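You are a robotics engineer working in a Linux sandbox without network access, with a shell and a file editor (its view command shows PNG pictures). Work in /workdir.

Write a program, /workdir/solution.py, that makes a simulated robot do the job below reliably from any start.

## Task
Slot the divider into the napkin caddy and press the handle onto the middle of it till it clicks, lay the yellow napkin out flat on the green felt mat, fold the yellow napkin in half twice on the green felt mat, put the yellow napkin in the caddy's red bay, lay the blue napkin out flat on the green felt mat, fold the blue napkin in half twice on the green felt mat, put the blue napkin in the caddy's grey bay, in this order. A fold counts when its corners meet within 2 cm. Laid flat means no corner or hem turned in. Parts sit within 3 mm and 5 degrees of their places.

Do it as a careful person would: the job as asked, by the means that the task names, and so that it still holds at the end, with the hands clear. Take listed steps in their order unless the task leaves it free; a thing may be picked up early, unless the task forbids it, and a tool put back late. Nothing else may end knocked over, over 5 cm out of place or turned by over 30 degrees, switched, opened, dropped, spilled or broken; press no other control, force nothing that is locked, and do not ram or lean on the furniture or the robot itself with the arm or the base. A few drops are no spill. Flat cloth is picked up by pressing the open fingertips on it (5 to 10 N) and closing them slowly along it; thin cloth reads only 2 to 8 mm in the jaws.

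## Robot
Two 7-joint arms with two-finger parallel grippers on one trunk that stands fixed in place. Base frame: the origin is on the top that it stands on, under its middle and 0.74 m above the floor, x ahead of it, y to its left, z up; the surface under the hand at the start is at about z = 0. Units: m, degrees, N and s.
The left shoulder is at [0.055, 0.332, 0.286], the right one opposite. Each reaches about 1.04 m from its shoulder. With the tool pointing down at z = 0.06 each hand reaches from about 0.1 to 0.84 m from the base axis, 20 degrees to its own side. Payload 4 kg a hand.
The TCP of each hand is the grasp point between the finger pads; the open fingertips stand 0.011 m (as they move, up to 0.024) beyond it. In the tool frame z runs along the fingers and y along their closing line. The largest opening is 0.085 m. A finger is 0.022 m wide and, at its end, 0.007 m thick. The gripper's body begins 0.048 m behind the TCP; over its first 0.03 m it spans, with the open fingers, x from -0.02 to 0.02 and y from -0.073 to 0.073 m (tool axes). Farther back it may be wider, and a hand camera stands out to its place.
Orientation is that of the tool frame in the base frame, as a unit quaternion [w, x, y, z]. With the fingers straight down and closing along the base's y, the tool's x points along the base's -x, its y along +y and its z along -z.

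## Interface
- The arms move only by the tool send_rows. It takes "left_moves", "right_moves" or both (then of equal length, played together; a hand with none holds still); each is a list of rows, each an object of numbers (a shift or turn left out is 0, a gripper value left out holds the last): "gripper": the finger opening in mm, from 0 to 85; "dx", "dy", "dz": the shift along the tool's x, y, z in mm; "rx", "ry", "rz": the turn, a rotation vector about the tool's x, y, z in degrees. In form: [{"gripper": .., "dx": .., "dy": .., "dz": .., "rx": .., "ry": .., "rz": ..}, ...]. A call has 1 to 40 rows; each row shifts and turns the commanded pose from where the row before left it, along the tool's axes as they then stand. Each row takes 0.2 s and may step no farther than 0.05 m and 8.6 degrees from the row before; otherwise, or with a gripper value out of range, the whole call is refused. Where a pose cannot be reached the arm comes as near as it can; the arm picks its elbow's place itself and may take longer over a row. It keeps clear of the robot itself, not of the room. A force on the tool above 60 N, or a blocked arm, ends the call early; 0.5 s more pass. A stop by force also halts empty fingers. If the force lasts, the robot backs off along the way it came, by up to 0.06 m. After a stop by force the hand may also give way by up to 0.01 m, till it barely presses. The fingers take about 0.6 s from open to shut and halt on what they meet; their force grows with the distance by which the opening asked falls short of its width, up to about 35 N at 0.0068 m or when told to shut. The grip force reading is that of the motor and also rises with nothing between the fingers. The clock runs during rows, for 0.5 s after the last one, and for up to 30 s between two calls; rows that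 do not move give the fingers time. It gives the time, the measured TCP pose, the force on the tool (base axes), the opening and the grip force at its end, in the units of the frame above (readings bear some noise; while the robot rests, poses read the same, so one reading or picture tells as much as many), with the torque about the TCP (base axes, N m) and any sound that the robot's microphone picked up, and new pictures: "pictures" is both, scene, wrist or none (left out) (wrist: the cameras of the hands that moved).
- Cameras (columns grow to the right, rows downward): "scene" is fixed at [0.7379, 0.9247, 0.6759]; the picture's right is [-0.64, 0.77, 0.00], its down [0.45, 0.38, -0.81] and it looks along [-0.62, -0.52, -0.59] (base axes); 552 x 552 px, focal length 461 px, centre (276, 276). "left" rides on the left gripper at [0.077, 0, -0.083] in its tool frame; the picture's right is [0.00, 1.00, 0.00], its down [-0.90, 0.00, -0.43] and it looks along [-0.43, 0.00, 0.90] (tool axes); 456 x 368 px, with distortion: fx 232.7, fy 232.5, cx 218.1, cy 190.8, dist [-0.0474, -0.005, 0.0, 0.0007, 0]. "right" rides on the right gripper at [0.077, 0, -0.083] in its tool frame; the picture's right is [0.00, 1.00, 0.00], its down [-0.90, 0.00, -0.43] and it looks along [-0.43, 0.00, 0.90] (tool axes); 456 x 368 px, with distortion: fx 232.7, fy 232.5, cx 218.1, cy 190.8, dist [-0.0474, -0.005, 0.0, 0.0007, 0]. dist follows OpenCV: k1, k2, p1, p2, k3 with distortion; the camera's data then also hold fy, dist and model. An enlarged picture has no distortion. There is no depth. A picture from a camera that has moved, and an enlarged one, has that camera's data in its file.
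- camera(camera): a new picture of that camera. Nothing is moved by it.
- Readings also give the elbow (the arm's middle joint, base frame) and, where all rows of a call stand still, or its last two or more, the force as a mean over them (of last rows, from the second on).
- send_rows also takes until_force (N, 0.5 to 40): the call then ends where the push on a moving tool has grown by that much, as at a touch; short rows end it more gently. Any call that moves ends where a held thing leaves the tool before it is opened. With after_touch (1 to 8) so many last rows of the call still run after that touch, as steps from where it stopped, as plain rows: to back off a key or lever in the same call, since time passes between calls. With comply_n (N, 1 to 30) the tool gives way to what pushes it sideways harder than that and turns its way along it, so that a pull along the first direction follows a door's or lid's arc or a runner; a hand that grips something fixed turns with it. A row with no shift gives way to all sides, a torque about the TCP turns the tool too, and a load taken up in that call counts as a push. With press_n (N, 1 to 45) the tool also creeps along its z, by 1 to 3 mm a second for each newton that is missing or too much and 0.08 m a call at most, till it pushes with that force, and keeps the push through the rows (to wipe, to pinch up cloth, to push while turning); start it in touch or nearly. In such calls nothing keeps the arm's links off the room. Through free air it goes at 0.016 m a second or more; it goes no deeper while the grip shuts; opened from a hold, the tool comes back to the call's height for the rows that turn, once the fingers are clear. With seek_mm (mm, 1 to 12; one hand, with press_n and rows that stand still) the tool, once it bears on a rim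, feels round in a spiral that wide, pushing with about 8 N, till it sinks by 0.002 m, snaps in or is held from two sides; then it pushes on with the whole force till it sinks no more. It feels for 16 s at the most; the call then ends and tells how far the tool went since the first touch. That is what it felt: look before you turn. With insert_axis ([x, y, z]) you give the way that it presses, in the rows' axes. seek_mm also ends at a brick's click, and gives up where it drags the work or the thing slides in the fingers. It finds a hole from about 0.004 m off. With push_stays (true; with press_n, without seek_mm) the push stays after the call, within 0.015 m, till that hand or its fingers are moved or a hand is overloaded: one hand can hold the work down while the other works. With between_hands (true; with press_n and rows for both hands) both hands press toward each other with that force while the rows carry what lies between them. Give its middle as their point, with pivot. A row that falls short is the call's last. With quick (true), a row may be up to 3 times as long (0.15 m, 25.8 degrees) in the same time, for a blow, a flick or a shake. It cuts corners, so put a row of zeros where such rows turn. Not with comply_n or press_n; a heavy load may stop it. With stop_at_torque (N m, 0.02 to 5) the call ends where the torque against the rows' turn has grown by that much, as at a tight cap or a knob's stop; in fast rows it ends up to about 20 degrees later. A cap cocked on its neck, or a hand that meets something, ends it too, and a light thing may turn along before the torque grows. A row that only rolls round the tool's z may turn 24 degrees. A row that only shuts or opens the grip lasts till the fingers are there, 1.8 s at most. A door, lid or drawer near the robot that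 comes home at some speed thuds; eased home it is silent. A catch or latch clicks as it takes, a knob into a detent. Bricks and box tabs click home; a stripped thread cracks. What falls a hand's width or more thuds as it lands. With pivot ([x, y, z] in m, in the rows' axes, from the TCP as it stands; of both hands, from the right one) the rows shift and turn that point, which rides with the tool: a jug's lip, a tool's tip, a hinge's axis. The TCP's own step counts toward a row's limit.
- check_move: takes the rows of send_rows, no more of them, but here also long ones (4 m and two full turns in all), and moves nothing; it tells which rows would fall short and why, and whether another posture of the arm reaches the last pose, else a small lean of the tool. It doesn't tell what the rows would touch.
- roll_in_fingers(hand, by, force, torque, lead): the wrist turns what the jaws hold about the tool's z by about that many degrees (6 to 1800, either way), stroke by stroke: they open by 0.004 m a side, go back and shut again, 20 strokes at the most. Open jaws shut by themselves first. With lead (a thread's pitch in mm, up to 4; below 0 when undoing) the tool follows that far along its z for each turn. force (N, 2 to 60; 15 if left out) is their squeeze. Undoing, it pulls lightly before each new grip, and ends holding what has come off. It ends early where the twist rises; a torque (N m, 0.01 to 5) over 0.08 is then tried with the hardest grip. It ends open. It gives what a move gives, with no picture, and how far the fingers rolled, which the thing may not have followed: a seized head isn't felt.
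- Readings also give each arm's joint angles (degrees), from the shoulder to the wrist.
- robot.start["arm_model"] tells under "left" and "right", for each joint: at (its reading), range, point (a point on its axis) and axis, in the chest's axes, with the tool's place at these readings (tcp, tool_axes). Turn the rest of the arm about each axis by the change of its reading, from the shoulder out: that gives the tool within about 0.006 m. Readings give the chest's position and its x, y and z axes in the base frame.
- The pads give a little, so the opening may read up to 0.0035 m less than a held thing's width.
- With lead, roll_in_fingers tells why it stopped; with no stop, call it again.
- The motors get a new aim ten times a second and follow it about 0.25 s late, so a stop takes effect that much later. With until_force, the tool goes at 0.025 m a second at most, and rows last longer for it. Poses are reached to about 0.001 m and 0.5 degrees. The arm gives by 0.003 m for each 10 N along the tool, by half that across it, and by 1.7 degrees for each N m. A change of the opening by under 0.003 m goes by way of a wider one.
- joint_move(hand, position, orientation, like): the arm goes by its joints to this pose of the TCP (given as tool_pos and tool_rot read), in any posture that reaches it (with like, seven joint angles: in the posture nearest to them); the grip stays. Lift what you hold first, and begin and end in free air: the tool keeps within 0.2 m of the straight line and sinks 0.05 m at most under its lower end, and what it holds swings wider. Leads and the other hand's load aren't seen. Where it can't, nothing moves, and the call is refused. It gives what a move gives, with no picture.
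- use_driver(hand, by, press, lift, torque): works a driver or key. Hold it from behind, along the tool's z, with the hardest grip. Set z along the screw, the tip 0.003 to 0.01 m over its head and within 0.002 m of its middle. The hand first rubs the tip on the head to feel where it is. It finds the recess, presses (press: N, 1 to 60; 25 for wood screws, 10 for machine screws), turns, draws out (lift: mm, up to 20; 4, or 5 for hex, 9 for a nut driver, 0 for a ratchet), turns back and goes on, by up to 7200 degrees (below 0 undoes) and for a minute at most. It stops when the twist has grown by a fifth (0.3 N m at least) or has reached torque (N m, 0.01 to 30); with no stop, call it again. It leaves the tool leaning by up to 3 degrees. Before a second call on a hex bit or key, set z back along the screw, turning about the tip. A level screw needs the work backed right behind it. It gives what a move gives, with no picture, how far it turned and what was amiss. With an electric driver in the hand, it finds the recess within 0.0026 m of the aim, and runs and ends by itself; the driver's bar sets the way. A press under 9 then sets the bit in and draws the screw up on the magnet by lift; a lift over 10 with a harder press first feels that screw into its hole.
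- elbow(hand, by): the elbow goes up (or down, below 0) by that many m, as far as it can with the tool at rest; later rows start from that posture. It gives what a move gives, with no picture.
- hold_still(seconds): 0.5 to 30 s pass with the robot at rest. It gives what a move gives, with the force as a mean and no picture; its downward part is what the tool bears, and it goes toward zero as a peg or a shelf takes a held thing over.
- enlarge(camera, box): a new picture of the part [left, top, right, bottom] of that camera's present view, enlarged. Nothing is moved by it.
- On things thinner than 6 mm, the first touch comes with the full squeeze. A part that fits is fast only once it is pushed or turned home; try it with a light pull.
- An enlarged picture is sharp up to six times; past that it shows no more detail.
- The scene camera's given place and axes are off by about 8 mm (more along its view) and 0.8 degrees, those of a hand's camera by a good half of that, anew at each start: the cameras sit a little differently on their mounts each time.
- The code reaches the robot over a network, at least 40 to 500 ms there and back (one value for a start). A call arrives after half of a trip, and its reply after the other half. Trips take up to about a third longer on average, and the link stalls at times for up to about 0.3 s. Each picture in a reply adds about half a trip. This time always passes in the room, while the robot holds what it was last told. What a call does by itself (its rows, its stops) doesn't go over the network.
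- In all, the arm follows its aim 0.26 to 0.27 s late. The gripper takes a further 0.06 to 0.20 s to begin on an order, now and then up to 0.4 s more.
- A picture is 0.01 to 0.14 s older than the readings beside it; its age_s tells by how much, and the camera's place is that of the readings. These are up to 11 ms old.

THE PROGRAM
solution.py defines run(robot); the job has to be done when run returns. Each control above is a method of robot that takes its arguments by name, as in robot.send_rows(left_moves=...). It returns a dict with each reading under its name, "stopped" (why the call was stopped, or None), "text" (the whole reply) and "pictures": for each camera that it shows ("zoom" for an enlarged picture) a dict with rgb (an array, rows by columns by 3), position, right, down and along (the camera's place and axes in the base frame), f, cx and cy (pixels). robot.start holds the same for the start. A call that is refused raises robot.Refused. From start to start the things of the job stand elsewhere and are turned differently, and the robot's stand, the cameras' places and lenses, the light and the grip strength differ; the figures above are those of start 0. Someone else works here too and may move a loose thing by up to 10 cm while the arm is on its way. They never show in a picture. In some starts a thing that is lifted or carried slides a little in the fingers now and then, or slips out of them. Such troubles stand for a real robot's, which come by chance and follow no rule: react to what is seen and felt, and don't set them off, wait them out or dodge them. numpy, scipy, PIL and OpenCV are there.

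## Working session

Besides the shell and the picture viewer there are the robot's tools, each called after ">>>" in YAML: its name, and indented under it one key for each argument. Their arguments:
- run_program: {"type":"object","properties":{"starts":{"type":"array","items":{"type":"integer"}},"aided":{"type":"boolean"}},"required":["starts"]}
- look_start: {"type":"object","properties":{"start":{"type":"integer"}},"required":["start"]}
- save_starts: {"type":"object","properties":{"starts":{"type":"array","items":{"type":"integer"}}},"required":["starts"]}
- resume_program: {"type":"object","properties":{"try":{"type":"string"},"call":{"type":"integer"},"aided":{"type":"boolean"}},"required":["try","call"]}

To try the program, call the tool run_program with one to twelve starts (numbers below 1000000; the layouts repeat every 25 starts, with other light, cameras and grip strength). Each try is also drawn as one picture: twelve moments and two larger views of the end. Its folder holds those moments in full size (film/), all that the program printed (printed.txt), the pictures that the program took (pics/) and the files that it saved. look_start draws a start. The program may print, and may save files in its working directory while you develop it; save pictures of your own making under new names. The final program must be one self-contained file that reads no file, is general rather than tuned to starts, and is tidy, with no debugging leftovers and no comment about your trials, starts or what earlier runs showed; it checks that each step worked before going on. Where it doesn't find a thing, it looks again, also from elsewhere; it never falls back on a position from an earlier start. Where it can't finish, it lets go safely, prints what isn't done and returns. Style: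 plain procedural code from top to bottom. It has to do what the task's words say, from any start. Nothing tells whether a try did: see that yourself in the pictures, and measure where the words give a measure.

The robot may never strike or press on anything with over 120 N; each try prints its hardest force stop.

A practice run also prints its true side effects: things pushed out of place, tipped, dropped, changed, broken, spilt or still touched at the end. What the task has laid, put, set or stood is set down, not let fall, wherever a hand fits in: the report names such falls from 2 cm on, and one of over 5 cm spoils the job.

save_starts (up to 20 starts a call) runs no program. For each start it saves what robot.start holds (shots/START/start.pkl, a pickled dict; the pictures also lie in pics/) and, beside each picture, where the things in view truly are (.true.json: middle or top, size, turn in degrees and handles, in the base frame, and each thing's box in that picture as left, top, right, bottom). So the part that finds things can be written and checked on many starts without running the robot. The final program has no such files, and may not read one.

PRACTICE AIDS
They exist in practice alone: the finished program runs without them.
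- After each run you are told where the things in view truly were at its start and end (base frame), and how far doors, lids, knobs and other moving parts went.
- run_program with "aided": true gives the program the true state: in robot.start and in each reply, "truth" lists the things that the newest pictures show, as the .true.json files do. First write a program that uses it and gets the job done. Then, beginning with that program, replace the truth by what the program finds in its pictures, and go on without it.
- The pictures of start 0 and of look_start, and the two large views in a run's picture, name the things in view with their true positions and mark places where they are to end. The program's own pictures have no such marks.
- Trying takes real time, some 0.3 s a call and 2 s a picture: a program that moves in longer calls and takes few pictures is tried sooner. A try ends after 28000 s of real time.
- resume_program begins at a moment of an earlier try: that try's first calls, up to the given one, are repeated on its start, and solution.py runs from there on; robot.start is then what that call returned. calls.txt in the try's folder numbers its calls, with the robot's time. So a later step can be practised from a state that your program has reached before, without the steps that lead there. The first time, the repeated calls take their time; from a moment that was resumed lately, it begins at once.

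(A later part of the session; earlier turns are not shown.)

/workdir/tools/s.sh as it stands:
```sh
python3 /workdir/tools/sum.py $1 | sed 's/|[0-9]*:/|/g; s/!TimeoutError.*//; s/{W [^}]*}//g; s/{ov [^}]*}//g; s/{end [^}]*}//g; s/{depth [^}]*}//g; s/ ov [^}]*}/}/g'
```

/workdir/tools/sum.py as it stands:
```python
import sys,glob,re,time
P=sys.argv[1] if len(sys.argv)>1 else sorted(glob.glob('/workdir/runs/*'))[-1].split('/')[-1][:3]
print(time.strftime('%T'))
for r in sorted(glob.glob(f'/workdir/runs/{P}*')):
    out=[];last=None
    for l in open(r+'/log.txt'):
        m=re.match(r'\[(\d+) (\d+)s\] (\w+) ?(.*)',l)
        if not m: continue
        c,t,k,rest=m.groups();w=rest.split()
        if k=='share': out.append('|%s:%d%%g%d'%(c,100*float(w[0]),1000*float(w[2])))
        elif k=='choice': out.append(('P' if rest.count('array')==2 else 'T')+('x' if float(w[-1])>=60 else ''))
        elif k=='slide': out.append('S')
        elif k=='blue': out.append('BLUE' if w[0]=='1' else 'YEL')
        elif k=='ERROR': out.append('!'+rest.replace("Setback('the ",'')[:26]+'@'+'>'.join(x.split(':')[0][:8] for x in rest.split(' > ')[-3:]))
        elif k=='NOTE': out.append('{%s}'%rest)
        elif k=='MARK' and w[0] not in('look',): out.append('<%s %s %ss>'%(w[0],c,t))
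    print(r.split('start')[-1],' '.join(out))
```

>>> run_program:
  starts: [1200,1201,1212,1205,1209,1210,1216,1219,1202,1214,1221,1208]
  aided: true

```text
start 1200: the program ran to its end; ended at 1192 s after 439 calls; force stops 0; side effects: none; picture: runs/095_start1200/film.png
truly, at the start (base frame, m): napkin caddy middle [0.174, 0.669, 0.02], turned -87.0 degrees; caddy divider middle [0.259, 0.673, 0.044], turned -87.0 degrees; caddy handle middle [0.084, 0.664, 0.017], turned -77.0 degrees; yellow napkin middle [0.369, 0.111, 0.013], its own corners [[0.335, 0.021, 0.001], [0.419, 0.082, 0.001], [0.322, 0.215, 0.004], [0.301, 0.093, 0.001]], 34% lying open; green felt mat top [0.25, 0.375, 0.003], turned 90.0 degrees; caddy's red bay top [0.084, 0.664, 0.006], turned -87.0 degrees; blue napkin middle [0.113, 0.09, 0.017], its own corners [[0.11, 0.062, 0.001], [0.029, 0.131, 0.016], [0.061, 0.197, 0.007], [0.239, 0.081, 0.001]], 37% lying open; caddy's grey bay top [0.265, 0.674, 0.006], turned -87.0 degrees; teal sock middle [0.27, -0.11, 0.004], its own corners (two of the hem, then the upper outer ends) [[0.413, -0.142, 0.005], [0.276, -0.044, 0.005], [0.119, -0.122, 0.006], [0.147, -0.172, 0.007]], the middle of its top edge [0.299, -0.114, 0.001], 100% lying open; teal sock middle [0.27, -0.215, 0.004], its own corners (two of the hem, then the upper outer ends) [[0.413, -0.247, 0.005], [0.276, -0.149, 0.005], [0.119, -0.227, 0.006], [0.147, -0.277, 0.007]], the middle of its top edge [0.299, -0.219, 0.001], 100% lying open
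truly, at the end (base frame, m): napkin caddy middle [0.174, 0.669, 0.02], turned -87.0 degrees; caddy divider middle [0.174, 0.669, 0.041], turned -87.0 degrees; caddy handle middle [0.174, 0.669, 0.077], turned -87.0 degrees; yellow napkin middle [0.083, 0.667, 0.009], its own corners [[0.019, 0.729, 0.007], [0.023, 0.717, 0.03], [0.019, 0.73, 0.023], [0.029, 0.724, 0.016]], 27% lying open; green felt mat top [0.25, 0.375, 0.003], turned 90.0 degrees; caddy's red bay top [0.084, 0.664, 0.006], turned -87.0 degrees; blue napkin middle [0.262, 0.384, 0.004], its own corners [[0.399, 0.518, 0.004], [0.399, 0.249, 0.004], [0.126, 0.25, 0.004], [0.146, 0.511, 0.004]], 100% lying open; caddy's grey bay top [0.265, 0.674, 0.006], turned -87.0 degrees; teal sock middle [0.27, -0.11, 0.004], its own corners (two of the hem, then the upper outer ends) [[0.413, -0.142, 0.005], [0.276, -0.044, 0.005], [0.119, -0.122, 0.006], [0.147, -0.172, 0.007]], the middle of its top edge [0.299, -0.114, 0.001], 100% lying open
Setback: stopped in row 9 (left hand): the held thing left the tool; the commanded pose is now the measured one
Setback: the right hand has no cloth

start 1201: the program ran to its end; ended at 1209 s after 413 calls; force stops 0; side effects: blue napkin is still touched; picture: runs/095_start1201/film.png
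truly, at the start (base frame, m): napkin caddy middle [0.131, 0.664, 0.02], turned -84.0 degrees; caddy divider middle [0.215, 0.674, 0.044], turned -84.0 degrees; caddy handle middle [0.041, 0.655, 0.017], turned -74.0 degrees; yellow napkin middle [0.398, 0.154, 0.018], its own corners [[0.379, 0.054, 0.001], [0.441, 0.123, 0.001], [0.346, 0.256, 0.007], [0.353, 0.126, 0.001]], 31% lying open; green felt mat top [0.25, 0.375, 0.003], turned 90.0 degrees; caddy's red bay top [0.041, 0.654, 0.006], turned -84.0 degrees; blue napkin middle [0.13, 0.07, 0.017], its own corners [[0.137, 0.017, 0.001], [0.049, 0.093, 0.01], [0.035, 0.152, 0.002], [0.24, 0.125, 0.001]], 39% lying open; caddy's grey bay top [0.221, 0.674, 0.006], turned -84.0 degrees; teal sock middle [0.27, -0.11, 0.004], its own corners (two of the hem, then the upper outer ends) [[0.413, -0.142, 0.005], [0.276, -0.044, 0.005], [0.119, -0.122, 0.006], [0.147, -0.172, 0.007]], the middle of its top edge [0.299, -0.114, 0.001], 100% lying open; teal sock middle [0.27, -0.215, 0.004], its own corners (two of the hem, then the upper outer ends) [[0.413, -0.247, 0.005], [0.276, -0.149, 0.005], [0.119, -0.227, 0.006], [0.147, -0.277, 0.007]], the middle of its top edge [0.299, -0.219, 0.001], 100% lying open
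truly, at the end (base frame, m): napkin caddy middle [0.131, 0.664, 0.02], turned -84.0 degrees; caddy divider middle [0.13, 0.665, 0.041], turned -84.0 degrees; caddy handle middle [0.13, 0.665, 0.077], turned -84.0 degrees; yellow napkin middle [0.046, 0.663, 0.013], its own corners [[-0.013, 0.72, 0.007], [-0.014, 0.719, 0.008], [-0.008, 0.728, 0.02], [-0.019, 0.72, 0.025]], 26% lying open; green felt mat top [0.25, 0.375, 0.003], turned 90.0 degrees; caddy's red bay top [0.04, 0.655, 0.006], turned -84.0 degrees; blue napkin middle [0.193, 0.38, 0.013], its own corners [[0.166, 0.488, 0.011], [0.301, 0.311, 0.004], [0.198, 0.273, 0.004], [0.163, 0.508, 0.026]], 39% lying open; caddy's grey bay top [0.221, 0.674, 0.006], turned -84.0 degrees; teal sock middle [0.27, -0.11, 0.004], its own corners (two of the hem, then the upper outer ends) [[0.413, -0.142, 0.005], [0.276, -0.044, 0.005], [0.119, -0.122, 0.006], [0.147, -0.172, 0.007]], the middle of its top edge [0.299, -0.114, 0.001], 100% lying open

start 1212: the program ran to its end; ended at 1149 s after 468 calls; force stops 0; side effects: blue napkin is still touched; picture: runs/095_start1212/film.png
truly, at the start (base frame, m): napkin caddy middle [0.124, 0.73, 0.02], turned -82.0 degrees; caddy divider middle [0.208, 0.742, 0.044], turned -82.0 degrees; caddy handle middle [0.034, 0.718, 0.017], turned -72.0 degrees; yellow napkin middle [0.323, 0.159, 0.018], its own corners [[0.341, 0.05, 0.006], [0.364, 0.141, 0.001], [0.237, 0.251, 0.004], [0.269, 0.116, 0.001]], 27% lying open; green felt mat top [0.2, 0.425, 0.003], turned 90.0 degrees; caddy's red bay top [0.034, 0.718, 0.006], turned -82.0 degrees; blue napkin middle [0.039, 0.126, 0.015], its own corners [[0.047, 0.109, 0.004], [-0.054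, 0.132, 0.023], [-0.053, 0.214, 0.001], [0.138, 0.17, 0.001]], 37% lying open; caddy's grey bay top [0.213, 0.743, 0.006], turned -82.0 degrees; teal sock middle [0.22, -0.06, 0.004], its own corners (two of the hem, then the upper outer ends) [[0.363, -0.092, 0.005], [0.226, 0.006, 0.005], [0.069, -0.072, 0.006], [0.097, -0.122, 0.007]], the middle of its top edge [0.249, -0.064, 0.001], 100% lying open; teal sock middle [0.22, -0.165, 0.004], its own corners (two of the hem, then the upper outer ends) [[0.363, -0.197, 0.005], [0.226, -0.099, 0.005], [0.069, -0.177, 0.006], [0.097, -0.227, 0.007]], the middle of its top edge [0.249, -0.169, 0.001], 100% lying open
truly, at the end (base frame, m): napkin caddy middle [0.124, 0.73, 0.02], turned -82.0 degrees; caddy divider middle [0.124, 0.73, 0.041], turned -82.0 degrees; caddy handle middle [0.124, 0.73, 0.077], turned -82.0 degrees; yellow napkin middle [0.031, 0.717, 0.011], its own corners [[-0.01, 0.774, 0.007], [-0.029, 0.771, 0.034], [-0.039, 0.776, 0.01], [-0.038, 0.778, 0.01]], 26% lying open; green felt mat top [0.2, 0.425, 0.003], turned 90.0 degrees; caddy's red bay top [0.034, 0.718, 0.006], turned -82.0 degrees; blue napkin middle [0.233, 0.388, 0.014], its own corners [[0.309, 0.383, 0.004], [0.141, 0.548, 0.01], [0.37, 0.454, 0.004], [0.27, 0.206, 0.001]], 57% lying open; caddy's grey bay top [0.214, 0.743, 0.006], turned -82.0 degrees; teal sock middle [0.22, -0.06, 0.004], its own corners (two of the hem, then the upper outer ends) [[0.363, -0.092, 0.005], [0.226, 0.006, 0.005], [0.069, -0.072, 0.006], [0.097, -0.122, 0.007]], the middle of its top edge [0.249, -0.064, 0.001], 100% lying open; teal sock middle [0.22, -0.165, 0.004], its own corners (two of the hem, then the upper outer ends) [[0.363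, -0.197, 0.005], [0.226, -0.099, 0.005], [0.069, -0.177, 0.006], [0.097, -0.227, 0.007]], the middle of its top edge [0.249, -0.169, 0.001], 100% lying open
Setback: stopped in row 4 (right hand): the held thing left the tool; the commanded pose is now the measured one
Setback: the right hand has no cloth

start 1205: the program ran to its end; ended at 1178 s after 428 calls; force stops 0; side effects: none; picture: runs/095_start1205/film.png
truly, at the start (base frame, m): napkin caddy middle [0.213, 0.721, 0.02], turned 91.0 degrees; caddy divider middle [0.128, 0.719, 0.044], turned 91.0 degrees; caddy handle middle [0.303, 0.722, 0.017], turned 101.0 degrees; yellow napkin middle [0.324, 0.15, 0.016], its own corners [[0.305, 0.053, 0.001], [0.35, 0.122, 0.001], [0.27, 0.259, 0.005], [0.267, 0.125, 0.001]], 30% lying open; green felt mat top [0.2, 0.425, 0.003], turned 90.0 degrees; caddy's red bay top [0.303, 0.722, 0.006], turned 91.0 degrees; blue napkin middle [0.068, 0.118, 0.018], its own corners [[0.088, 0.096, 0.01], [-0.014, 0.076, 0.029], [-0.027, 0.206, 0.001], [0.171, 0.178, 0.001]], 37% lying open; caddy's grey bay top [0.122, 0.719, 0.006], turned 91.0 degrees; teal sock middle [0.22, -0.06, 0.004], its own corners (two of the hem, then the upper outer ends) [[0.363, -0.092, 0.005], [0.226, 0.006, 0.005], [0.069, -0.072, 0.006], [0.097, -0.122, 0.007]], the middle of its top edge [0.249, -0.064, 0.001], 100% lying open; teal sock middle [0.22, -0.165, 0.004], its own corners (two of the hem, then the upper outer ends) [[0.363, -0.197, 0.005], [0.226, -0.099, 0.005], [0.069, -0.177, 0.006], [0.097, -0.227, 0.007]], the middle of its top edge [0.249, -0.169, 0.001], 100% lying open
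truly, at the end (base frame, m): napkin caddy middle [0.213, 0.72, 0.02], turned 91.0 degrees; caddy divider middle [0.213, 0.721, 0.041], turned 91.0 degrees; caddy handle middle [0.213, 0.721, 0.077], turned -89.0 degrees; yellow napkin middle [0.289, 0.448, 0.013], its own corners [[0.305, 0.389, 0.01], [0.221, 0.293, 0.004], [0.303, 0.437, 0.004], [0.323, 0.509, 0.012]], 47% lying open; green felt mat top [0.2, 0.425, 0.003], turned 90.0 degrees; caddy's red bay top [0.303, 0.722, 0.006], turned 91.0 degrees; blue napkin middle [0.068, 0.118, 0.018], its own corners [[0.088, 0.096, 0.01], [-0.014, 0.076, 0.029], [-0.027, 0.206, 0.001], [0.171, 0.178, 0.001]], 37% lying open; caddy's grey bay top [0.122, 0.718, 0.006], turned 91.0 degrees; teal sock middle [0.22, -0.06, 0.004], its own corners (two of the hem, then the upper outer ends) [[0.363, -0.092, 0.005], [0.226, 0.006, 0.005], [0.069, -0.072, 0.006], [0.097, -0.122, 0.007]], the middle of its top edge [0.249, -0.064, 0.001], 100% lying open
Setback: the right hand has no cloth

start 1209: the program ran to its end; ended at 1216 s after 476 calls; force stops 0; side effects: blue napkin is still touched; picture: runs/095_start1209/film.png
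truly, at the start (base frame, m): napkin caddy middle [0.144, 0.731, 0.02], turned 91.0 degrees; caddy divider middle [0.059, 0.729, 0.044], turned 91.0 degrees; caddy handle middle [0.234, 0.733, 0.017], turned 101.0 degrees; yellow napkin middle [0.332, 0.2, 0.017], its own corners [[0.347, 0.098, 0.001], [0.402, 0.176, 0.001], [0.246, 0.298, 0.006], [0.27, 0.15, 0.001]], 28% lying open; green felt mat top [0.2, 0.425, 0.003], turned 90.0 degrees; caddy's red bay top [0.235, 0.733, 0.006], turned 91.0 degrees; blue napkin middle [0.082, 0.12, 0.016], its own corners [[0.096, 0.099, 0.004], [-0.004, 0.131, 0.008], [0.003, 0.216, 0.001], [0.193, 0.161, 0.001]], 37% lying open; caddy's grey bay top [0.053, 0.729, 0.006], turned 91.0 degrees; teal sock middle [0.22, -0.06, 0.004], its own corners (two of the hem, then the upper outer ends) [[0.363, -0.092, 0.005], [0.226, 0.006, 0.005], [0.069, -0.072, 0.006], [0.097, -0.122, 0.007]], the middle of its top edge [0.249, -0.064, 0.001], 100% lying open; teal sock middle [0.22, -0.165, 0.004], its own corners (two of the hem, then the upper outer ends) [[0.363, -0.197, 0.005], [0.226, -0.099, 0.005], [0.069, -0.177, 0.006], [0.097, -0.227, 0.007]], the middle of its top edge [0.249, -0.169, 0.001], 100% lying open
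truly, at the end (base frame, m): napkin caddy middle [0.144, 0.731, 0.02], turned 91.0 degrees; caddy divider middle [0.144, 0.731, 0.041], turned 91.0 degrees; caddy handle middle [0.144, 0.731, 0.077], turned -89.0 degrees; yellow napkin middle [0.233, 0.736, 0.009], its own corners [[0.172, 0.804, 0.009], [0.167, 0.798, 0.008], [0.166, 0.799, 0.007], [0.165, 0.794, 0.01]], 27% lying open; green felt mat top [0.2, 0.425, 0.003], turned 90.0 degrees; caddy's red bay top [0.235, 0.733, 0.006], turned 91.0 degrees; blue napkin middle [0.484, 0.384, 0.256], its own corners [[0.435, 0.586, 0.294], [0.472, 0.38, 0.14], [0.506, 0.201, 0.25], [0.48, 0.382, 0.154]], 13% lying open; caddy's grey bay top [0.053, 0.729, 0.006], turned 91.0 degrees

start 1210: the program ran to its end; ended at 1160 s after 470 calls; force stops 0; side effects: none; picture: runs/095_start1210/film.png
truly, at the start (base frame, m): napkin caddy middle [0.098, 0.705, 0.02], turned 87.0 degrees; caddy divider middle [0.014, 0.709, 0.044], turned 87.0 degrees; caddy handle middle [0.188, 0.7, 0.017], turned 97.0 degrees; yellow napkin middle [0.37, 0.168, 0.017], its own corners [[0.353, 0.068, 0.001], [0.415, 0.13, 0.001], [0.318, 0.276, 0.007], [0.304, 0.157, 0.001]], 30% lying open; green felt mat top [0.2, 0.425, 0.003], turned 90.0 degrees; caddy's red bay top [0.189, 0.7, 0.006], turned 87.0 degrees; blue napkin middle [0.054, 0.138, 0.017], its own corners [[0.043, 0.101, 0.004], [-0.028, 0.18, 0.005], [0.016, 0.257, 0.004], [0.159, 0.144, 0.001]], 35% lying open; caddy's grey bay top [0.008, 0.71, 0.006], turned 87.0 degrees; teal sock middle [0.22, -0.06, 0.004], its own corners (two of the hem, then the upper outer ends) [[0.363, -0.092, 0.005], [0.226, 0.006, 0.005], [0.069,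 -0.072, 0.006], [0.097, -0.122, 0.007]], the middle of its top edge [0.249, -0.064, 0.001], 100% lying open; teal sock middle [0.22, -0.165, 0.004], its own corners (two of the hem, then the upper outer ends) [[0.363, -0.197, 0.005], [0.226, -0.099, 0.005], [0.069, -0.177, 0.006], [0.097, -0.227, 0.007]], the middle of its top edge [0.249, -0.169, 0.001], 100% lying open
truly, at the end (base frame, m): napkin caddy middle [0.098, 0.705, 0.02], turned 87.0 degrees; caddy divider middle [0.098, 0.705, 0.041], turned 87.0 degrees; caddy handle middle [0.098, 0.705, 0.077], turned 87.0 degrees; yellow napkin middle [0.187, 0.696, 0.009], its own corners [[0.13, 0.765, 0.007], [0.133, 0.766, 0.007], [0.131, 0.766, 0.014], [0.128, 0.76, 0.013]], 27% lying open; green felt mat top [0.2, 0.425, 0.003], turned 90.0 degrees; caddy's red bay top [0.189, 0.7, 0.006], turned 87.0 degrees; blue napkin middle [0.292, 0.394, 0.005], its own corners [[0.413, 0.512, 0.008], [0.427, 0.259, 0.0], [0.151, 0.266, 0.006], [0.19, 0.51, 0.006]], 86% lying open; teal sock middle [0.22, -0.06, 0.004], its own corners (two of the hem, then the upper outer ends) [[0.363, -0.092, 0.005], [0.226, 0.006, 0.005], [0.069, -0.072, 0.006], [0.097, -0.122, 0.007]], the middle of its top edge [0.249, -0.064, 0.001], 100% lying open; teal sock middle [0.22, -0.165, 0.004], its own corners (two of the hem, then the upper outer ends) [[0.363, -0.197, 0.005], [0.226, -0.099, 0.005], [0.069, -0.177, 0.006], [0.097, -0.227, 0.007]], the middle of its top edge [0.249, -0.169, 0.001], 100% lying open

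start 1216: the program ran to its end; ended at 1290 s after 481 calls; force stops 0; side effects: none; picture: runs/095_start1216/film.png
truly, at the start (base frame, m): napkin caddy middle [0.214, 0.732, 0.02], turned 92.0 degrees; caddy divider middle [0.129, 0.728, 0.044], turned 92.0 degrees; caddy handle middle [0.304, 0.735, 0.017], turned 102.0 degrees; yellow napkin middle [0.355, 0.188, 0.02], its own corners [[0.348, 0.092, 0.001], [0.389, 0.167, 0.001], [0.298, 0.295, 0.006], [0.302, 0.163, 0.001]], 28% lying open; green felt mat top [0.2, 0.425, 0.003], turned 90.0 degrees; caddy's red bay top [0.304, 0.735, 0.006], turned 92.0 degrees; blue napkin middle [0.05, 0.134, 0.016], its own corners [[0.041, 0.103, 0.006], [-0.016, 0.195, 0.001], [0.003, 0.248, 0.001], [0.139, 0.153, 0.001]], 36% lying open; caddy's grey bay top [0.123, 0.728, 0.006], turned 92.0 degrees; teal sock middle [0.22, -0.06, 0.004], its own corners (two of the hem, then the upper outer ends) [[0.363, -0.092, 0.005], [0.226, 0.006, 0.005], [0.069, -0.072, 0.006], [0.097, -0.122, 0.007]], the middle of its top edge [0.249, -0.064, 0.001], 100% lying open; teal sock middle [0.22, -0.165, 0.004], its own corners (two of the hem, then the upper outer ends) [[0.363, -0.197, 0.005], [0.226, -0.099, 0.005], [0.069, -0.177, 0.006], [0.097, -0.227, 0.007]], the middle of its top edge [0.249, -0.169, 0.001], 100% lying open
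truly, at the end (base frame, m): napkin caddy middle [0.214, 0.731, 0.02], turned 92.0 degrees; caddy divider middle [0.214, 0.731, 0.041], turned 92.0 degrees; caddy handle middle [0.214, 0.731, 0.077], turned -88.0 degrees; yellow napkin middle [0.3, 0.732, 0.009], its own corners [[0.231, 0.794, 0.008], [0.237, 0.793, 0.009], [0.232, 0.788, 0.012], [0.231, 0.789, 0.007]], 27% lying open; green felt mat top [0.2, 0.425, 0.003], turned 90.0 degrees; caddy's red bay top [0.304, 0.735, 0.006], turned 92.0 degrees; blue napkin middle [0.288, 0.392, 0.004], its own corners [[0.417, 0.532, 0.005], [0.426, 0.258, 0.0], [0.153, 0.267, 0.004], [0.16, 0.517, 0.015]], 97% lying open; caddy's grey bay top [0.123, 0.727, 0.006], turned 92.0 degrees; teal sock middle [0.22, -0.06, 0.004], its own corners (two of the hem, then the upper outer ends) [[0.363, -0.092, 0.005], [0.226, 0.006, 0.005], [0.069, -0.072, 0.006], [0.097, -0.122, 0.007]], the middle of its top edge [0.249, -0.064, 0.001], 100% lying open; teal sock middle [0.22, -0.165, 0.004], its own corners (two of the hem, then the upper outer ends) [[0.363, -0.197, 0.005], [0.226, -0.099, 0.005], [0.069, -0.177, 0.006], [0.097, -0.227, 0.007]], the middle of its top edge [0.249, -0.169, 0.001], 100% lying open

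start 1219: the program ran to its end; ended at 1258 s after 498 calls; force stops 0; side effects: yellow napkin is still touched; picture: runs/095_start1219/film.png
truly, at the start (base frame, m): napkin caddy middle [0.18, 0.725, 0.02], turned 94.0 degrees; caddy divider middle [0.095, 0.72, 0.044], turned 94.0 degrees; caddy handle middle [0.27, 0.731, 0.017], turned 104.0 degrees; yellow napkin middle [0.334, 0.145, 0.018], its own corners [[0.347, 0.042, 0.001], [0.384, 0.124, 0.001], [0.259, 0.236, 0.004], [0.288, 0.112, 0.001]], 32% lying open; green felt mat top [0.2, 0.425, 0.003], turned 90.0 degrees; caddy's red bay top [0.27, 0.731, 0.006], turned 94.0 degrees; blue napkin middle [0.054, 0.13, 0.017], its own corners [[0.047, 0.086, 0.004], [-0.024, 0.167, 0.014], [-0.01, 0.245, 0.001], [0.138, 0.134, 0.002]], 36% lying open; caddy's grey bay top [0.089, 0.719, 0.006], turned 94.0 degrees; teal sock middle [0.22, -0.06, 0.004], its own corners (two of the hem, then the upper outer ends) [[0.363, -0.092, 0.005], [0.226, 0.006, 0.005], [0.069, -0.072, 0.006], [0.097, -0.122, 0.007]], the middle of its top edge [0.249, -0.064, 0.001], 100% lying open; teal sock middle [0.22, -0.165, 0.004], its own corners (two of the hem, then the upper outer ends) [[0.363, -0.197, 0.005], [0.226, -0.099, 0.005], [0.069, -0.177, 0.006], [0.097, -0.227, 0.007]], the middle of its top edge [0.249, -0.169, 0.001], 100% lying open
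truly, at the end (base frame, m): napkin caddy middle [0.18, 0.725, 0.02], turned 94.0 degrees; caddy divider middle [0.18, 0.725, 0.041], turned 94.0 degrees; caddy handle middle [0.18, 0.725, 0.077], turned -87.0 degrees; yellow napkin middle [0.384, 0.329, 0.067], its own corners [[0.281, 0.395, 0.005], [0.279, 0.395, 0.004], [0.462, 0.378, 0.176], [0.47, 0.383, 0.162]], 35% lying open; green felt mat top [0.2, 0.425, 0.003], turned 90.0 degrees; caddy's red bay top [0.27, 0.731, 0.006], turned 94.0 degrees; blue napkin middle [0.054, 0.13, 0.017], its own corners [[0.047, 0.086, 0.004], [-0.024, 0.167, 0.014], [-0.01, 0.245, 0.001], [0.138, 0.134, 0.002]], 36% lying open; caddy's grey bay top [0.089, 0.719, 0.006], turned 94.0 degrees; teal sock middle [0.22, -0.06, 0.004], its own corners (two of the hem, then the upper outer ends) [[0.363, -0.092, 0.005], [0.226, 0.006, 0.005], [0.069, -0.072, 0.006], [0.097, -0.122, 0.007]], the middle of its top edge [0.249, -0.064, 0.001], 100% lying open; teal sock middle [0.22, -0.165, 0.004], its own corners (two of the hem, then the upper outer ends) [[0.363, -0.197, 0.005], [0.226, -0.099, 0.005], [0.069, -0.177, 0.006], [0.097, -0.227, 0.007]], the middle of its top edge [0.249, -0.169, 0.001], 100% lying open

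start 1202: the program ran to its end; ended at 1325 s after 503 calls; force stops 0; side effects: blue napkin is still touched; picture: runs/095_start1202/film.png
truly, at the start (base frame, m): napkin caddy middle [0.242, 0.663, 0.02], turned 90.0 degrees; caddy divider middle [0.157, 0.663, 0.044], turned 90.0 degrees; caddy handle middle [0.332, 0.664, 0.017], turned 100.0 degrees; yellow napkin middle [0.361, 0.134, 0.015], its own corners [[0.42, 0.04, 0.001], [0.43, 0.131, 0.001], [0.247, 0.202, 0.006], [0.325, 0.079, 0.001]], 31% lying open; green felt mat top [0.25, 0.375, 0.003], turned 90.0 degrees; caddy's red bay top [0.333, 0.664, 0.006], turned 90.0 degrees; blue napkin middle [0.112, 0.113, 0.019], its own corners [[0.101, 0.076, 0.001], [0.017, 0.142, 0.028], [0.082, 0.211, 0.007], [0.158, 0.114, 0.003]], 32% lying open; caddy's grey bay top [0.152, 0.663, 0.006], turned 90.0 degrees; teal sock middle [0.27, -0.11, 0.004], its own corners (two of the hem, then the upper outer ends) [[0.413, -0.142, 0.005], [0.276, -0.044, 0.005], [0.119, -0.122, 0.006], [0.147, -0.172, 0.007]], the middle of its top edge [0.299, -0.114, 0.001], 100% lying open
truly, at the end (base frame, m): napkin caddy middle [0.23, 0.659, 0.02], turned 88.0 degrees; caddy divider middle [0.23, 0.659, 0.041], turned 88.0 degrees; caddy handle middle [0.23, 0.659, 0.077], turned -92.0 degrees; yellow napkin middle [0.321, 0.66, 0.009], its own corners [[0.261, 0.725, 0.007], [0.258, 0.72, 0.009], [0.266, 0.732, 0.014], [0.264, 0.73, 0.013]], 28% lying open; green felt mat top [0.25, 0.375, 0.003], turned 90.0 degrees; caddy's red bay top [0.321, 0.656, 0.006], turned 88.0 degrees; blue napkin middle [0.363, 0.28, 0.004], its own corners [[0.226, 0.348, 0.004], [0.232, 0.348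, 0.006], [0.505, 0.339, -0.009], [0.501, 0.331, -0.011]], 51% lying open; caddy's grey bay top [0.139, 0.661, 0.006], turned 88.0 degrees; teal sock middle [0.27, -0.11, 0.004], its own corners (two of the hem, then the upper outer ends) [[0.413, -0.142, 0.005], [0.276, -0.044, 0.005], [0.119, -0.122, 0.006], [0.147, -0.172, 0.007]], the middle of its top edge [0.299, -0.114, 0.001], 100% lying open; teal sock middle [0.27, -0.215, 0.004], its own corners (two of the hem, then the upper outer ends) [[0.413, -0.247, 0.005], [0.276, -0.149, 0.005], [0.119, -0.227, 0.006], [0.147, -0.277, 0.007]], the middle of its top edge [0.299, -0.219, 0.001], 100% lying open
Setback: the divider is wedged in the caddy
Setback: the right hand has no cloth

start 1214: the program ran to its end; ended at 1143 s after 398 calls; force stops 0; side effects: yellow napkin is still touched; picture: runs/095_start1214/film.png
truly, at the start (base frame, m): napkin caddy middle [0.24, 0.678, 0.02], turned 88.0 degrees; caddy divider middle [0.155, 0.682, 0.044], turned 88.0 degrees; caddy handle middle [0.33, 0.674, 0.017], turned 98.0 degrees; yellow napkin middle [0.382, 0.142, 0.016], its own corners [[0.432, 0.046, 0.001], [0.454, 0.121, 0.001], [0.273, 0.188, 0.015], [0.352, 0.093, 0.001]], 33% lying open; green felt mat top [0.25, 0.375, 0.003], turned 90.0 degrees; caddy's red bay top [0.33, 0.674, 0.006], turned 88.0 degrees; blue napkin middle [0.139, 0.054, 0.017], its own corners [[0.152, 0.021, 0.001], [0.065, 0.094, 0.012], [0.071, 0.16, 0.001], [0.255, 0.074, 0.001]], 38% lying open; caddy's grey bay top [0.149, 0.682, 0.006], turned 88.0 degrees; teal sock middle [0.27, -0.11, 0.004], its own corners (two of the hem, then the upper outer ends) [[0.413, -0.142, 0.005],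 [0.276, -0.044, 0.005], [0.119, -0.122, 0.006], [0.147, -0.172, 0.007]], the middle of its top edge [0.299, -0.114, 0.001], 100% lying open; teal sock middle [0.27, -0.215, 0.004], its own corners (two of the hem, then the upper outer ends) [[0.413, -0.247, 0.005], [0.276, -0.149, 0.005], [0.119, -0.227, 0.006], [0.147, -0.277, 0.007]], the middle of its top edge [0.299, -0.219, 0.001], 100% lying open
truly, at the end (base frame, m): napkin caddy middle [0.24, 0.678, 0.02], turned 88.0 degrees; caddy divider middle [0.24, 0.678, 0.041], turned 88.0 degrees; caddy handle middle [0.24, 0.678, 0.077], turned -92.0 degrees; yellow napkin middle [0.272, 0.4, 0.006], its own corners [[0.382, 0.559, 0.004], [0.421, 0.285, 0.008], [0.166, 0.239, 0.011], [0.169, 0.51, 0.016]], 91% lying open; green felt mat top [0.25, 0.375, 0.003], turned 90.0 degrees; caddy's red bay top [0.33, 0.674, 0.006], turned 88.0 degrees; blue napkin middle [0.14, 0.054, 0.017], its own corners [[0.152, 0.021, 0.001], [0.065, 0.094, 0.012], [0.071, 0.16, 0.001], [0.255, 0.074, 0.001]], 38% lying open; caddy's grey bay top [0.149, 0.682, 0.006], turned 88.0 degrees; teal sock middle [0.27, -0.11, 0.004], its own corners (two of the hem, then the upper outer ends) [[0.413, -0.142, 0.005], [0.276, -0.044, 0.005], [0.119, -0.122, 0.006], [0.147, -0.172, 0.007]], the middle of its top edge [0.299, -0.114, 0.001], 100% lying open

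start 1221: the program ran to its end; ended at 1048 s after 437 calls; force stops 0; side effects: none; picture: runs/095_start1221/film.png
truly, at the start (base frame, m): napkin caddy middle [0.238, 0.724, 0.02], turned 91.0 degrees; caddy divider middle [0.153, 0.722, 0.044], turned 91.0 degrees; caddy handle middle [0.328, 0.725, 0.017], turned 101.0 degrees; yellow napkin middle [0.391, 0.218, 0.02], its own corners [[0.366, 0.123, 0.001], [0.416, 0.196, 0.001], [0.331, 0.312, 0.006], [0.36, 0.178, 0.001]], 26% lying open; green felt mat top [0.25, 0.425, 0.003], turned 90.0 degrees; caddy's red bay top [0.328, 0.725, 0.006], turned 91.0 degrees; blue napkin middle [0.153, 0.113, 0.017], its own corners [[0.162, 0.085, 0.004], [0.069, 0.114, 0.029], [0.079, 0.203, 0.001], [0.251, 0.147, 0.001]], 33% lying open; caddy's grey bay top [0.147, 0.722, 0.006], turned 91.0 degrees; teal sock middle [0.27, -0.06, 0.004], its own corners (two of the hem, then the upper outer ends) [[0.413, -0.092, 0.005], [0.276, 0.006, 0.005], [0.119, -0.072, 0.006], [0.147, -0.122, 0.007]], the middle of its top edge [0.299, -0.064, 0.001], 100% lying open; teal sock middle [0.27, -0.165, 0.004], its own corners (two of the hem, then the upper outer ends) [[0.413, -0.197, 0.005], [0.276, -0.099, 0.005], [0.119, -0.177, 0.006], [0.147, -0.227, 0.007]], the middle of its top edge [0.299, -0.169, 0.001], 100% lying open
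truly, at the end (base frame, m): napkin caddy middle [0.237, 0.724, 0.02], turned 91.0 degrees; caddy divider middle [0.237, 0.724, 0.041], turned 91.0 degrees; caddy handle middle [0.237, 0.724, 0.077], turned -89.0 degrees; yellow napkin middle [0.321, 0.721, 0.009], its own corners [[0.264, 0.796, 0.007], [0.256, 0.777, 0.007], [0.265, 0.793, 0.017], [0.266, 0.793, 0.008]], 26% lying open; green felt mat top [0.25, 0.425, 0.003], turned 90.0 degrees; caddy's red bay top [0.328, 0.726, 0.006], turned 91.0 degrees; blue napkin middle [0.144, 0.719, 0.01], its own corners [[0.077, 0.779, 0.014], [0.081, 0.779, 0.007], [0.084, 0.785, 0.007], [0.085, 0.783, 0.016]], 27% lying open; caddy's grey bay top [0.147, 0.722, 0.006], turned 91.0 degrees; teal sock middle [0.27, -0.06, 0.004], its own corners (two of the hem, then the upper outer ends) [[0.413, -0.092, 0.005], [0.276, 0.006, 0.005], [0.119, -0.072, 0.006], [0.147, -0.122, 0.007]], the middle of its top edge [0.299, -0.064, 0.001], 100% lying open; teal sock middle [0.27, -0.165, 0.004], its own corners (two of the hem, then the upper outer ends) [[0.413, -0.197, 0.005], [0.276, -0.099, 0.005], [0.119, -0.177, 0.006], [0.147, -0.227, 0.007]], the middle of its top edge [0.299, -0.169, 0.001], 100% lying open
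The caddy is assembled and both napkins lie folded in their bays.

start 1208: the program ran to its end; ended at 1225 s after 484 calls; force stops 0; side effects: yellow napkin is still touched; picture: runs/095_start1208/film.png
truly, at the start (base frame, m): napkin caddy middle [0.253, 0.674, 0.02], turned 91.0 degrees; caddy divider middle [0.168, 0.672, 0.044], turned 91.0 degrees; caddy handle middle [0.343, 0.676, 0.017], turned 101.0 degrees; yellow napkin middle [0.348, 0.108, 0.014], its own corners [[0.34, 0.005, 0.001], [0.413, 0.085, 0.001], [0.273, 0.205, 0.011], [0.293, 0.067, 0.001]], 35% lying open; green felt mat top [0.25, 0.375, 0.003], turned 90.0 degrees; caddy's red bay top [0.344, 0.676, 0.006], turned 91.0 degrees; blue napkin middle [0.126, 0.089, 0.016], its own corners [[0.138, 0.056, 0.001], [0.039, 0.107, 0.007], [0.041, 0.185, 0.016], [0.238, 0.124, 0.001]], 38% lying open; caddy's grey bay top [0.162, 0.672, 0.006], turned 91.0 degrees; teal sock middle [0.27, -0.11, 0.004], its own corners (two of the hem, then the upper outer ends) [[0.413, -0.142, 0.005], [0.276, -0.044, 0.005], [0.119, -0.122, 0.006], [0.147, -0.172, 0.007]], the middle of its top edge [0.299, -0.114, 0.001], 100% lying open; teal sock middle [0.27, -0.215, 0.004], its own corners (two of the hem, then the upper outer ends) [[0.413, -0.247, 0.005], [0.276, -0.149, 0.005], [0.119, -0.227, 0.006], [0.147, -0.277, 0.007]], the middle of its top edge [0.299, -0.219, 0.001], 100% lying open
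truly, at the end (base frame, m): napkin caddy middle [0.253, 0.674, 0.02], turned 91.0 degrees; caddy divider middle [0.253, 0.674, 0.041], turned 91.0 degrees; caddy handle middle [0.253, 0.674, 0.077], turned -88.0 degrees; yellow napkin middle [0.317, 0.278, 0.053], its own corners [[0.43, 0.351, 0.004], [0.27, 0.338, 0.137], [0.275, 0.326, 0.151], [0.425, 0.348, 0.005]], 35% lying open; green felt mat top [0.25, 0.375, 0.003], turned 90.0 degrees; caddy's red bay top [0.344, 0.676, 0.006], turned 91.0 degrees; blue napkin middle [0.126, 0.089, 0.016], its own corners [[0.138, 0.056, 0.001], [0.039, 0.107, 0.007], [0.041, 0.185, 0.017], [0.244, 0.125, 0.001]], 39% lying open; caddy's grey bay top [0.162, 0.672, 0.006], turned 91.0 degrees; teal sock middle [0.27, -0.11, 0.004], its own corners (two of the hem, then the upper outer ends) [[0.413, -0.142, 0.005], [0.276, -0.044, 0.005], [0.119, -0.122, 0.006], [0.147, -0.172, 0.007]], the middle of its top edge [0.299, -0.114, 0.001], 100% lying open; teal sock middle [0.27, -0.215, 0.004], its own corners (two of the hem, then the upper outer ends) [[0.413, -0.247, 0.005], [0.276, -0.149, 0.005], [0.119, -0.227, 0.006], [0.147, -0.277, 0.007]], the middle of its top edge [0.299, -0.219, 0.001], 100% lying open
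Setback: stopped in row 9 (left hand): the held thing left the tool; the commanded pose is now the measured one
```

```bash
cd /workdir; bash tools/s.sh 095 | sed 's/<hang[^>]*>//g; s/  */ /g'; python3 tools/f5.py 095
```

```text
09:22:34
1200 <step0 20 48s> !Setback('stopped in row 9 @hover>move>play <step1 75 187s> <step2 97 232s> |31%g150 T |27%g215 T |39%g186 P |47%g162 P |69%g99 P !right hand has no cloth') @<lambda>>spread_b>check_ho |17%g245 T |29%g206 T |37%g202 P |40%g187 P |40%g139 P |54%g168 P |71%g88 Px P |75%g112 P |92%g19 S |99%g13 S |97%g17 S |96%g12 S |97%g9 S |97%g11 S |99%g9 {F1@329 21 23} {r 274 132 g4 s2 b1} {F2@344 32} {r 138 137 g5 s9 b7} {PU 39} {H 34 0.0027} {L 28} {BAY 26} {r 137 137 g3 s9 b7} <step3 374 999s> |35%g173 T |34%g200 T |38%g113 P |66%g143 P |94%g14 S |97%g13 S 
1201 <step0 20 53s> <step1 62 166s> <step2 83 214s> |28%g190 T |44%g167 P |50%g138 P |47%g192 P |47%g159 P |44%g173 T |29%g224 T |23%g230 P |53%g98 T |53%g176 P |90%g25 S |96%g19 S |97%g9 S |98%g5 {F1@253 3 18} {r 274 131 g7 s5 b2} {F2@267 18} {r 137 138 g6 s10 b7} {PU 26} {H 39 0.004} {L 39} {BAY 18} {r 133 139 g5 s14 b5} <step3 298 843s> |35%g161 T |43%g190 P |56%g171 Px P |92%g19 S |97%g9 S |96%g10 S |98%g7 {F1@378 10 14} {r 273 128 g6 s2 b1} {F2@393 16} {r 141 138 g5 s18 b6} {U} |25%g200 P 
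1202 <step0 21 52s> !divider is wedged in the c@<lambda>>slot_div>insert_d <step1 113 282s> <step2 146 344s> |27%g186 T |39%g148 P |46%g100 P |50%g171 P {again 0.0} !right hand has no cloth') @spread_b>pinch>check_ho |53%g115 P |87%g36 S |97%g8 S |98%g7 {F1@248 9 19} {r 275 132 g11 s3 b-1} {F2@263 16} {r 138 138 g4 s24 b9} {U} |55%g110 P {again 0.0011} |49%g142 Px T |27%g216 T |42%g148 P |54%g121 P |89%g21 S |98%g9 S |97%g8 S |99%g4 {F1@376 12 12} {r 274 132 g8 s3 b0} {F2@391 13} {r 137 136 g4 s12 b7} {PU 22} {H 32 0.0027} {L 22} {BAY 15} {r 138 137 g4 s15 b8} <step3 420 1092s> |30%g177 T |39%g181 P |63%g148 P |89%g27 S |97%g12 S |97%g11 S |96%g10 S |98%g8 
1205 <step0 21 52s> <step1 59 154s> <step2 81 199s> |27%g189 T |45%g135 P |55%g124 P !right hand has no cloth') @<lambda>>spread_b>check_ho |29%g210 T |46%g182 P |51%g125 P |90%g19 S |98%g8 S |98%g6 S |99%g5 {F1@199 16 17} {r 275 130 g7 s25 b-2} {U} |84%g49 S |96%g19 S |98%g5 {F1@241 3 10} {r 274 133 g3 s9 b-2} {F2@255 16} {r 141 137 g5 s15 b9} {U} {again 0.0012} |35%g184 P |47%g156 P |48%g158 P |64%g77 Px Px P |53%g170 P |87%g21 S |97%g8 S |97%g9 S |98%g7 {F1@374 11 25} {r 276 134 g4 s10 b-3} {F2@388 26} {r 139 136 g3 s10 b9} {PU 31} {H 58 0.0031} {L 32} {BAY 26} {r 139 135 g8 s22 b8} {F2@427 239} |45%g180 P 
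1208 <step0 21 48s> <step1 59 142s> !Setback('stopped in row 9 @press_ha>travel>play <step2 96 208s> |31%g140 T |43%g171 P |55%g119 P |90%g19 S |96%g9 S |98%g5 {F1@168 9 26} {r 271 131 g4 s2 b0} {F2@183 21} {r 138 136 g2 s9 b9} {PU 22} {H 26 0.0034} {L 27} {BAY 18} {r 137 137 g5 s19 b7} {F2@222 241} |44%g187 P |45%g148 T |27%g221 T |30%g215 P |75%g71 S |74%g80 P {again 0.0002 0.0} |78%g61 S |98%g12 S |97%g11 S |99%g8 S |97%g11 S |99%g7 {F1@351 10 16} {r 273 129 g9 s1 b-1} {F2@366 35} {r 140 132 g6 s17 b11} {U} {again 0.0013} |39%g171 P |38%g162 T |45%g133 P |59%g133 P |92%g24 S |97%g12 S |96%g9 S |95%g10 S |97%g7 {F1@476 6 15} {r 272 130 g11 s2 b0} 
1209 <step0 20 47s> <step1 58 143s> <step2 80 185s> |25%g190 P |31%g221 T {again 0.0011} |46%g134 P |53%g134 P |81%g41 S |96%g9 S |96%g9 S |94%g12 S |97%g6 {F1@189 7 14} {r 274 133 g2 s3 b0} {F2@203 16} {r 140 136 g6 s13 b11} {PU 19} {H 12 0.0029} {L 12} {BAY 12} {r 140 134 g3 s12 b8} <step3 233 554s> |34%g166 T {again 0.0} |36%g181 P |44%g98 T |32%g208 T |41%g128 P {again 0.0002} |40%g171 P |58%g86 P |64%g138 P |94%g15 S |97%g10 S |97%g10 S |99%g8 S |97%g11 S |99%g9 S |98%g9 S |99%g6 {F1@417 8 16} {r 277 134 g3 s4 b0} {F2@432 19} {r 140 138 g5 s19 b9} {U} |40%g109 P |55%g170 Px T |33%g214 P 
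1210 <step0 20 45s> <step1 58 139s> <step2 79 178s> |28%g190 T |39%g139 P |52%g108 P {again 0.0} |89%g23 S |97%g14 S |92%g44 S |99%g3 S |99%g5 S |99%g4 {F1@180 14 21} {r 275 134 g2 s4 b4} {U} |35%g171 P |42%g165 P |45%g155 P |46%g140 P |51%g137 P |91%g22 S |96%g13 S |99%g5 {F1@285 7 11} {r 273 134 g5 s3 b-1} {F2@299 9} {r 138 137 g4 s13 b7} {PU 15} {H 18 0.0029} {L 17} {BAY 9} {r 136 135 g3 s8 b4} <step3 331 786s> |33%g169 T |42%g187 T |48%g152 P |47%g181 P |89%g25 S |96%g10 S |98%g7 {F1@414 11 11} {r 273 136 g5 s3 b5} {U} |49%g140 P |49%g169 P |76%g45 S |83%g44 S 
1212 <step0 20 45s> <step1 59 137s> <step2 80 176s> |24%g212 T |30%g211 P |54%g133 P |89%g25 S |97%g11 S |96%g11 S |98%g8 {F1@160 8 14} {r 274 137 g3 s4 b0} {F2@174 15} {r 137 138 g7 s12 b8} {PU 19} {H 221 0.0033} {L 160} {BAY 181} {r 155 125 g29 s24 b2} {F2@215 247} |33%g168 T |43%g165 P |48%g128 T |29%g211 T |29%g194 P |60%g98 P |89%g23 S |96%g13 S |96%g15 S |94%g21 S |94%g19 S |96%g9 P |97%g11 S |96%g18 S |99%g3 {F1@372 6 20} {r 273 133 g4 s5 b0} {F2@386 37} {r 139 136 g5 s10 b6} {PU 46} {H 65 0.0031} {L 40} {BAY 33} {r 135 136 g4 s4 b3} <step3 419 1007s> |36%g164 Tx Tx T |40%g119 T |46%g124 P !Setback('stopped in row 4 @spread_b>move>play |49%g112 P !right hand has no cloth') @<lambda>>spread_b>check_ho 
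1214 <step0 20 52s> <step1 59 158s> <step2 81 206s> |31%g133 T |37%g185 P |59%g145 P |94%g16 S |97%g10 S |95%g17 S |98%g8 {F1@159 8 9} {r 271 135 g6 s7 b4} {U} |40%g163 P |45%g166 P |45%g129 T |43%g187 P {again 0.001} |46%g163 T |27%g227 T |39%g151 P |42%g149 T |33%g221 P |46%g178 P |41%g195 P |43%g204 P |53%g175 P |84%g37 S |93%g21 S |93%g24 S |95%g22 S |92%g20 S |93%g23 S |96%g13 P 
1216 <step0 20 51s> <step1 62 161s> <step2 84 209s> |26%g213 T |36%g152 P |67%g113 P |89%g26 S |97%g10 S |97%g12 S |94%g13 S |97%g8 {F1@172 5 6} {r 274 131 g5 s3 b3} {F2@187 8} {r 140 135 g3 s5 b4} {PU 8} {H 21 0.003} {L 20} {BAY 7} {r 135 135 g2 s3 b3} <step3 219 570s> |34%g167 Tx T |42%g184 T |42%g114 P |39%g183 T |37%g163 P |55%g170 P |95%g22 S |97%g17 S |97%g21 S |94%g17 S |96%g12 P {again 0.0013} |75%g63 S |78%g68 S |77%g61 S |78%g68 P {again 0.0012} |81%g57 S |86%g40 S |86%g42 S |81%g44 S |85%g35 P |85%g37 S |85%g42 S |88%g35 S |97%g15 S |93%g23 S 
1219 <step0 20 47s> <step1 59 142s> <step2 81 184s> |29%g178 T |34%g215 P |33%g216 P |46%g125 P |83%g37 S |95%g13 S |95%g10 S |97%g8 S |96%g9 S |98%g7 {F1@187 11 20} {r 273 139 g9 s2 b0} {U} |85%g34 S |97%g28 S |98%g27 S |97%g28 S |25%g206 T |39%g204 P |60%g103 P |59%g99 P {again 0.0001} |87%g26 S |96%g8 S |97%g9 S |94%g11 S |97%g7 {F1@337 11 11} {r 276 136 g5 s13 b5} {U} |85%g33 S |96%g11 S |97%g7 {F1@380 13 17} {r 279 136 g10 s19 b4} {U} |43%g169 T |38%g213 P |74%g82 P |92%g21 S |96%g22 S |99%g10 S |98%g9 S |93%g20 S |95%g10 S |97%g6 {F1@493 2 13} {r 272 135 g6 s4 b2} 
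1221 <step0 20 45s> <step1 63 146s> <step2 85 186s> |23%g214 T |40%g119 P |95%g10 S |96%g9 S |98%g4 {F1@143 9 18} {r 274 130 g4 s6 b3} {F2@158 14} {r 137 134 g2 s3 b1} {PU 21} {H 29 0.0027} {L 29} {BAY 20} {r 134 134 g3 s3 b0} <step3 189 417s> |30%g179 T |47%g174 P |54%g183 P |90%g18 S |97%g6 {F1@254 10 12} {r 277 131 g5 s12 b6} {U} |86%g39 S |97%g10 S |99%g5 {F1@295 4 10} {r 277 132 g6 s5 b4} {U} |47%g169 T |43%g139 P |64%g148 P |93%g19 S |97%g8 S |96%g10 S |94%g13 S |97%g5 {F1@390 9 10} {r 276 133 g3 s6 b4} {F2@405 14} {r 141 137 g3 s8 b5} {PU 17} {H 35 0.0029} {L 23} {BAY 11} {r 139 137 g4 s10 b4} <step4 436 1042s>
1221b e s-3.8 z 4  4  4  4|F1 L   6,  8 R  10,  6
1214y e s-3.4 z 4  4  4  4|F1 L   7,  5 R   9,  1
1221b e s-2.6 z 4  6  4  4|F1 L   2,  4 R  10,  0
1210y e s-1.7 z11 12  3 13|F1 L  17,  8 R  10, -4
1219y e s-1.6 z 4  4  4  4|F1 L   5, 13 R  12, 13
1219y e s-1.6 z 4  3  5  4|F1 L   1, 11 R  10,  6
1216y e s-1.4 z 4  9  4  4|F1 L   2,  6 R   5,  0|F2  8  -6, -1, 9  -3, -7, 5  -5,  1, 4|BAY  7  -6, -1,12  -1, -6, 9  -5,  0, 7
1221b e s-1.3 z 4  4  4 16|F1 L   3, 10 R   7,  3|F2 14  -3,  5, 8  -1, -7,12  -7,  3, 4|BAY 11  -6,  7,14  -2, -1,16  -6,  3, 7
1221y e s-1.3 z10  8  4  4|F1 L  17, -2 R   9,  1|F2 14  -1, -1,12  -2, -3, 5 -12,  3, 4|BAY 20  -3, -1,17  -3, -2, 8 -19,  8, 7
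1208y o s-0.8 z 4  9  4  4|F1 L  -7, 13 R  -6,  0
1212y o s-0.7 z 8  8 14  5|F1 L   8,  1 R   3, -6|F2 37 -10, -8,33  -2,  0, 8  -4,-31, 4|BAY 33  -7, -9,34  -2,  1,10  -4,-28, 7
1210y o s-0.3 z 4  4  4  5|F1 L  -6,  8 R  -6,  2|F2  9  -3,  4, 8   4, -2, 9   1,  5, 4|BAY  9  -6,  5,13   0,  2,14  -1,  3, 7
1200y o s-0.2 z19  4 13  4|F1 L  -1, -1 R -14, 15|F2 32  -7,  6,31   7,  8,22  10, 13, 4|BAY 26  -7,  6,30   6, 10,23   5, 10, 7
1201b o s-0.1 z 4  5  4  6|F1 L  -1, 14 R  -7,  6|F2 16   2,  8, 9  11, -5, 6   4,  5, 4
1219y o s-0.1 z 4  4  3  4|F1 L  -7, 11 R   2, -1
1210b e s 0.1 z14  4  4  9|F1 L   6,  1 R   6,  8
1205y o s 0.5 z 4  5  2  8|F1 L -11,  1 R  -9,-11
1209y o s 0.5 z 4  6  3  4|F1 L  -4, 11 R  -7, -1|F2 16  -3,  3, 7   9, -8, 4   6,  0, 4|BAY 12  -4,  2,10   6, -5, 9   1,  1, 7
1202y o s 0.7 z 4  4 15 10|F1 L  -8, 10 R  -8, -2|F2 13  -6,  6, 7   3, -2,12   3,  3, 4|BAY 15 -10,  6, 9   2, -2,14  -5,  3, 7
1201y o s 1.0 z 4 18  4  4|F1 L   4, 16 R   0,  3|F2 18  -5,  6, 4   5, -9, 5   1,  1, 4|BAY 18   1,  5,25   9, -6,20   1, -1, 7
1205y o s 1.3 z15  8  3 11|F1 L  -4, 15 R  -7, -2|F2 26  -7,  5,19   9,-10, 5   6,  2, 4|BAY 26 -13,  6,28   4, -6,21   1, -2, 7
1205y o s 1.5 z10  4  3  8|F1 L   2,  2 R  -3, -2|F2 16  -7,  4,18  -1,  3,10  -4,  5, 4
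1209b o s 2.6 z 4  7  3  9|F1 L  -7, 14 R  -8, -2|F2 19  -1,  3, 8  13,-10, 8   4,  1, 4
1212y o s 2.7 z 4  3  4  4|F1 L  -4, 13 R  -8,  0|F2 15  -5,  7, 9   4, -5,13   4,  4, 4|BAY 181 -14, 16,11  -1,  7,13 -152,-93,29
1208y o s 3.2 z 4  4  4 10|F1 L  -5, 13 R  -7,  2|F2 35 -11, -1, 7   8,-10, 5   5,-32, 4
1202y o s 3.8 z 4 11 15  4|F1 L  -7, 16 R  -9,  0|F2 17  -5, -4, 6  10,-10, 4   2,  5, 4
1208y o s 4.1 z 4  4  4  4|F1 L  -5, 22 R  -9,  1|F2 21  -1,  4, 5  10,-13,12   5,  3, 4|BAY 18  -4,  3, 9   6,-12,14   2,  4, 7
1219y o s 4.3 z 4  6  3  4|F1 L -13, 14 R -11,  0
```

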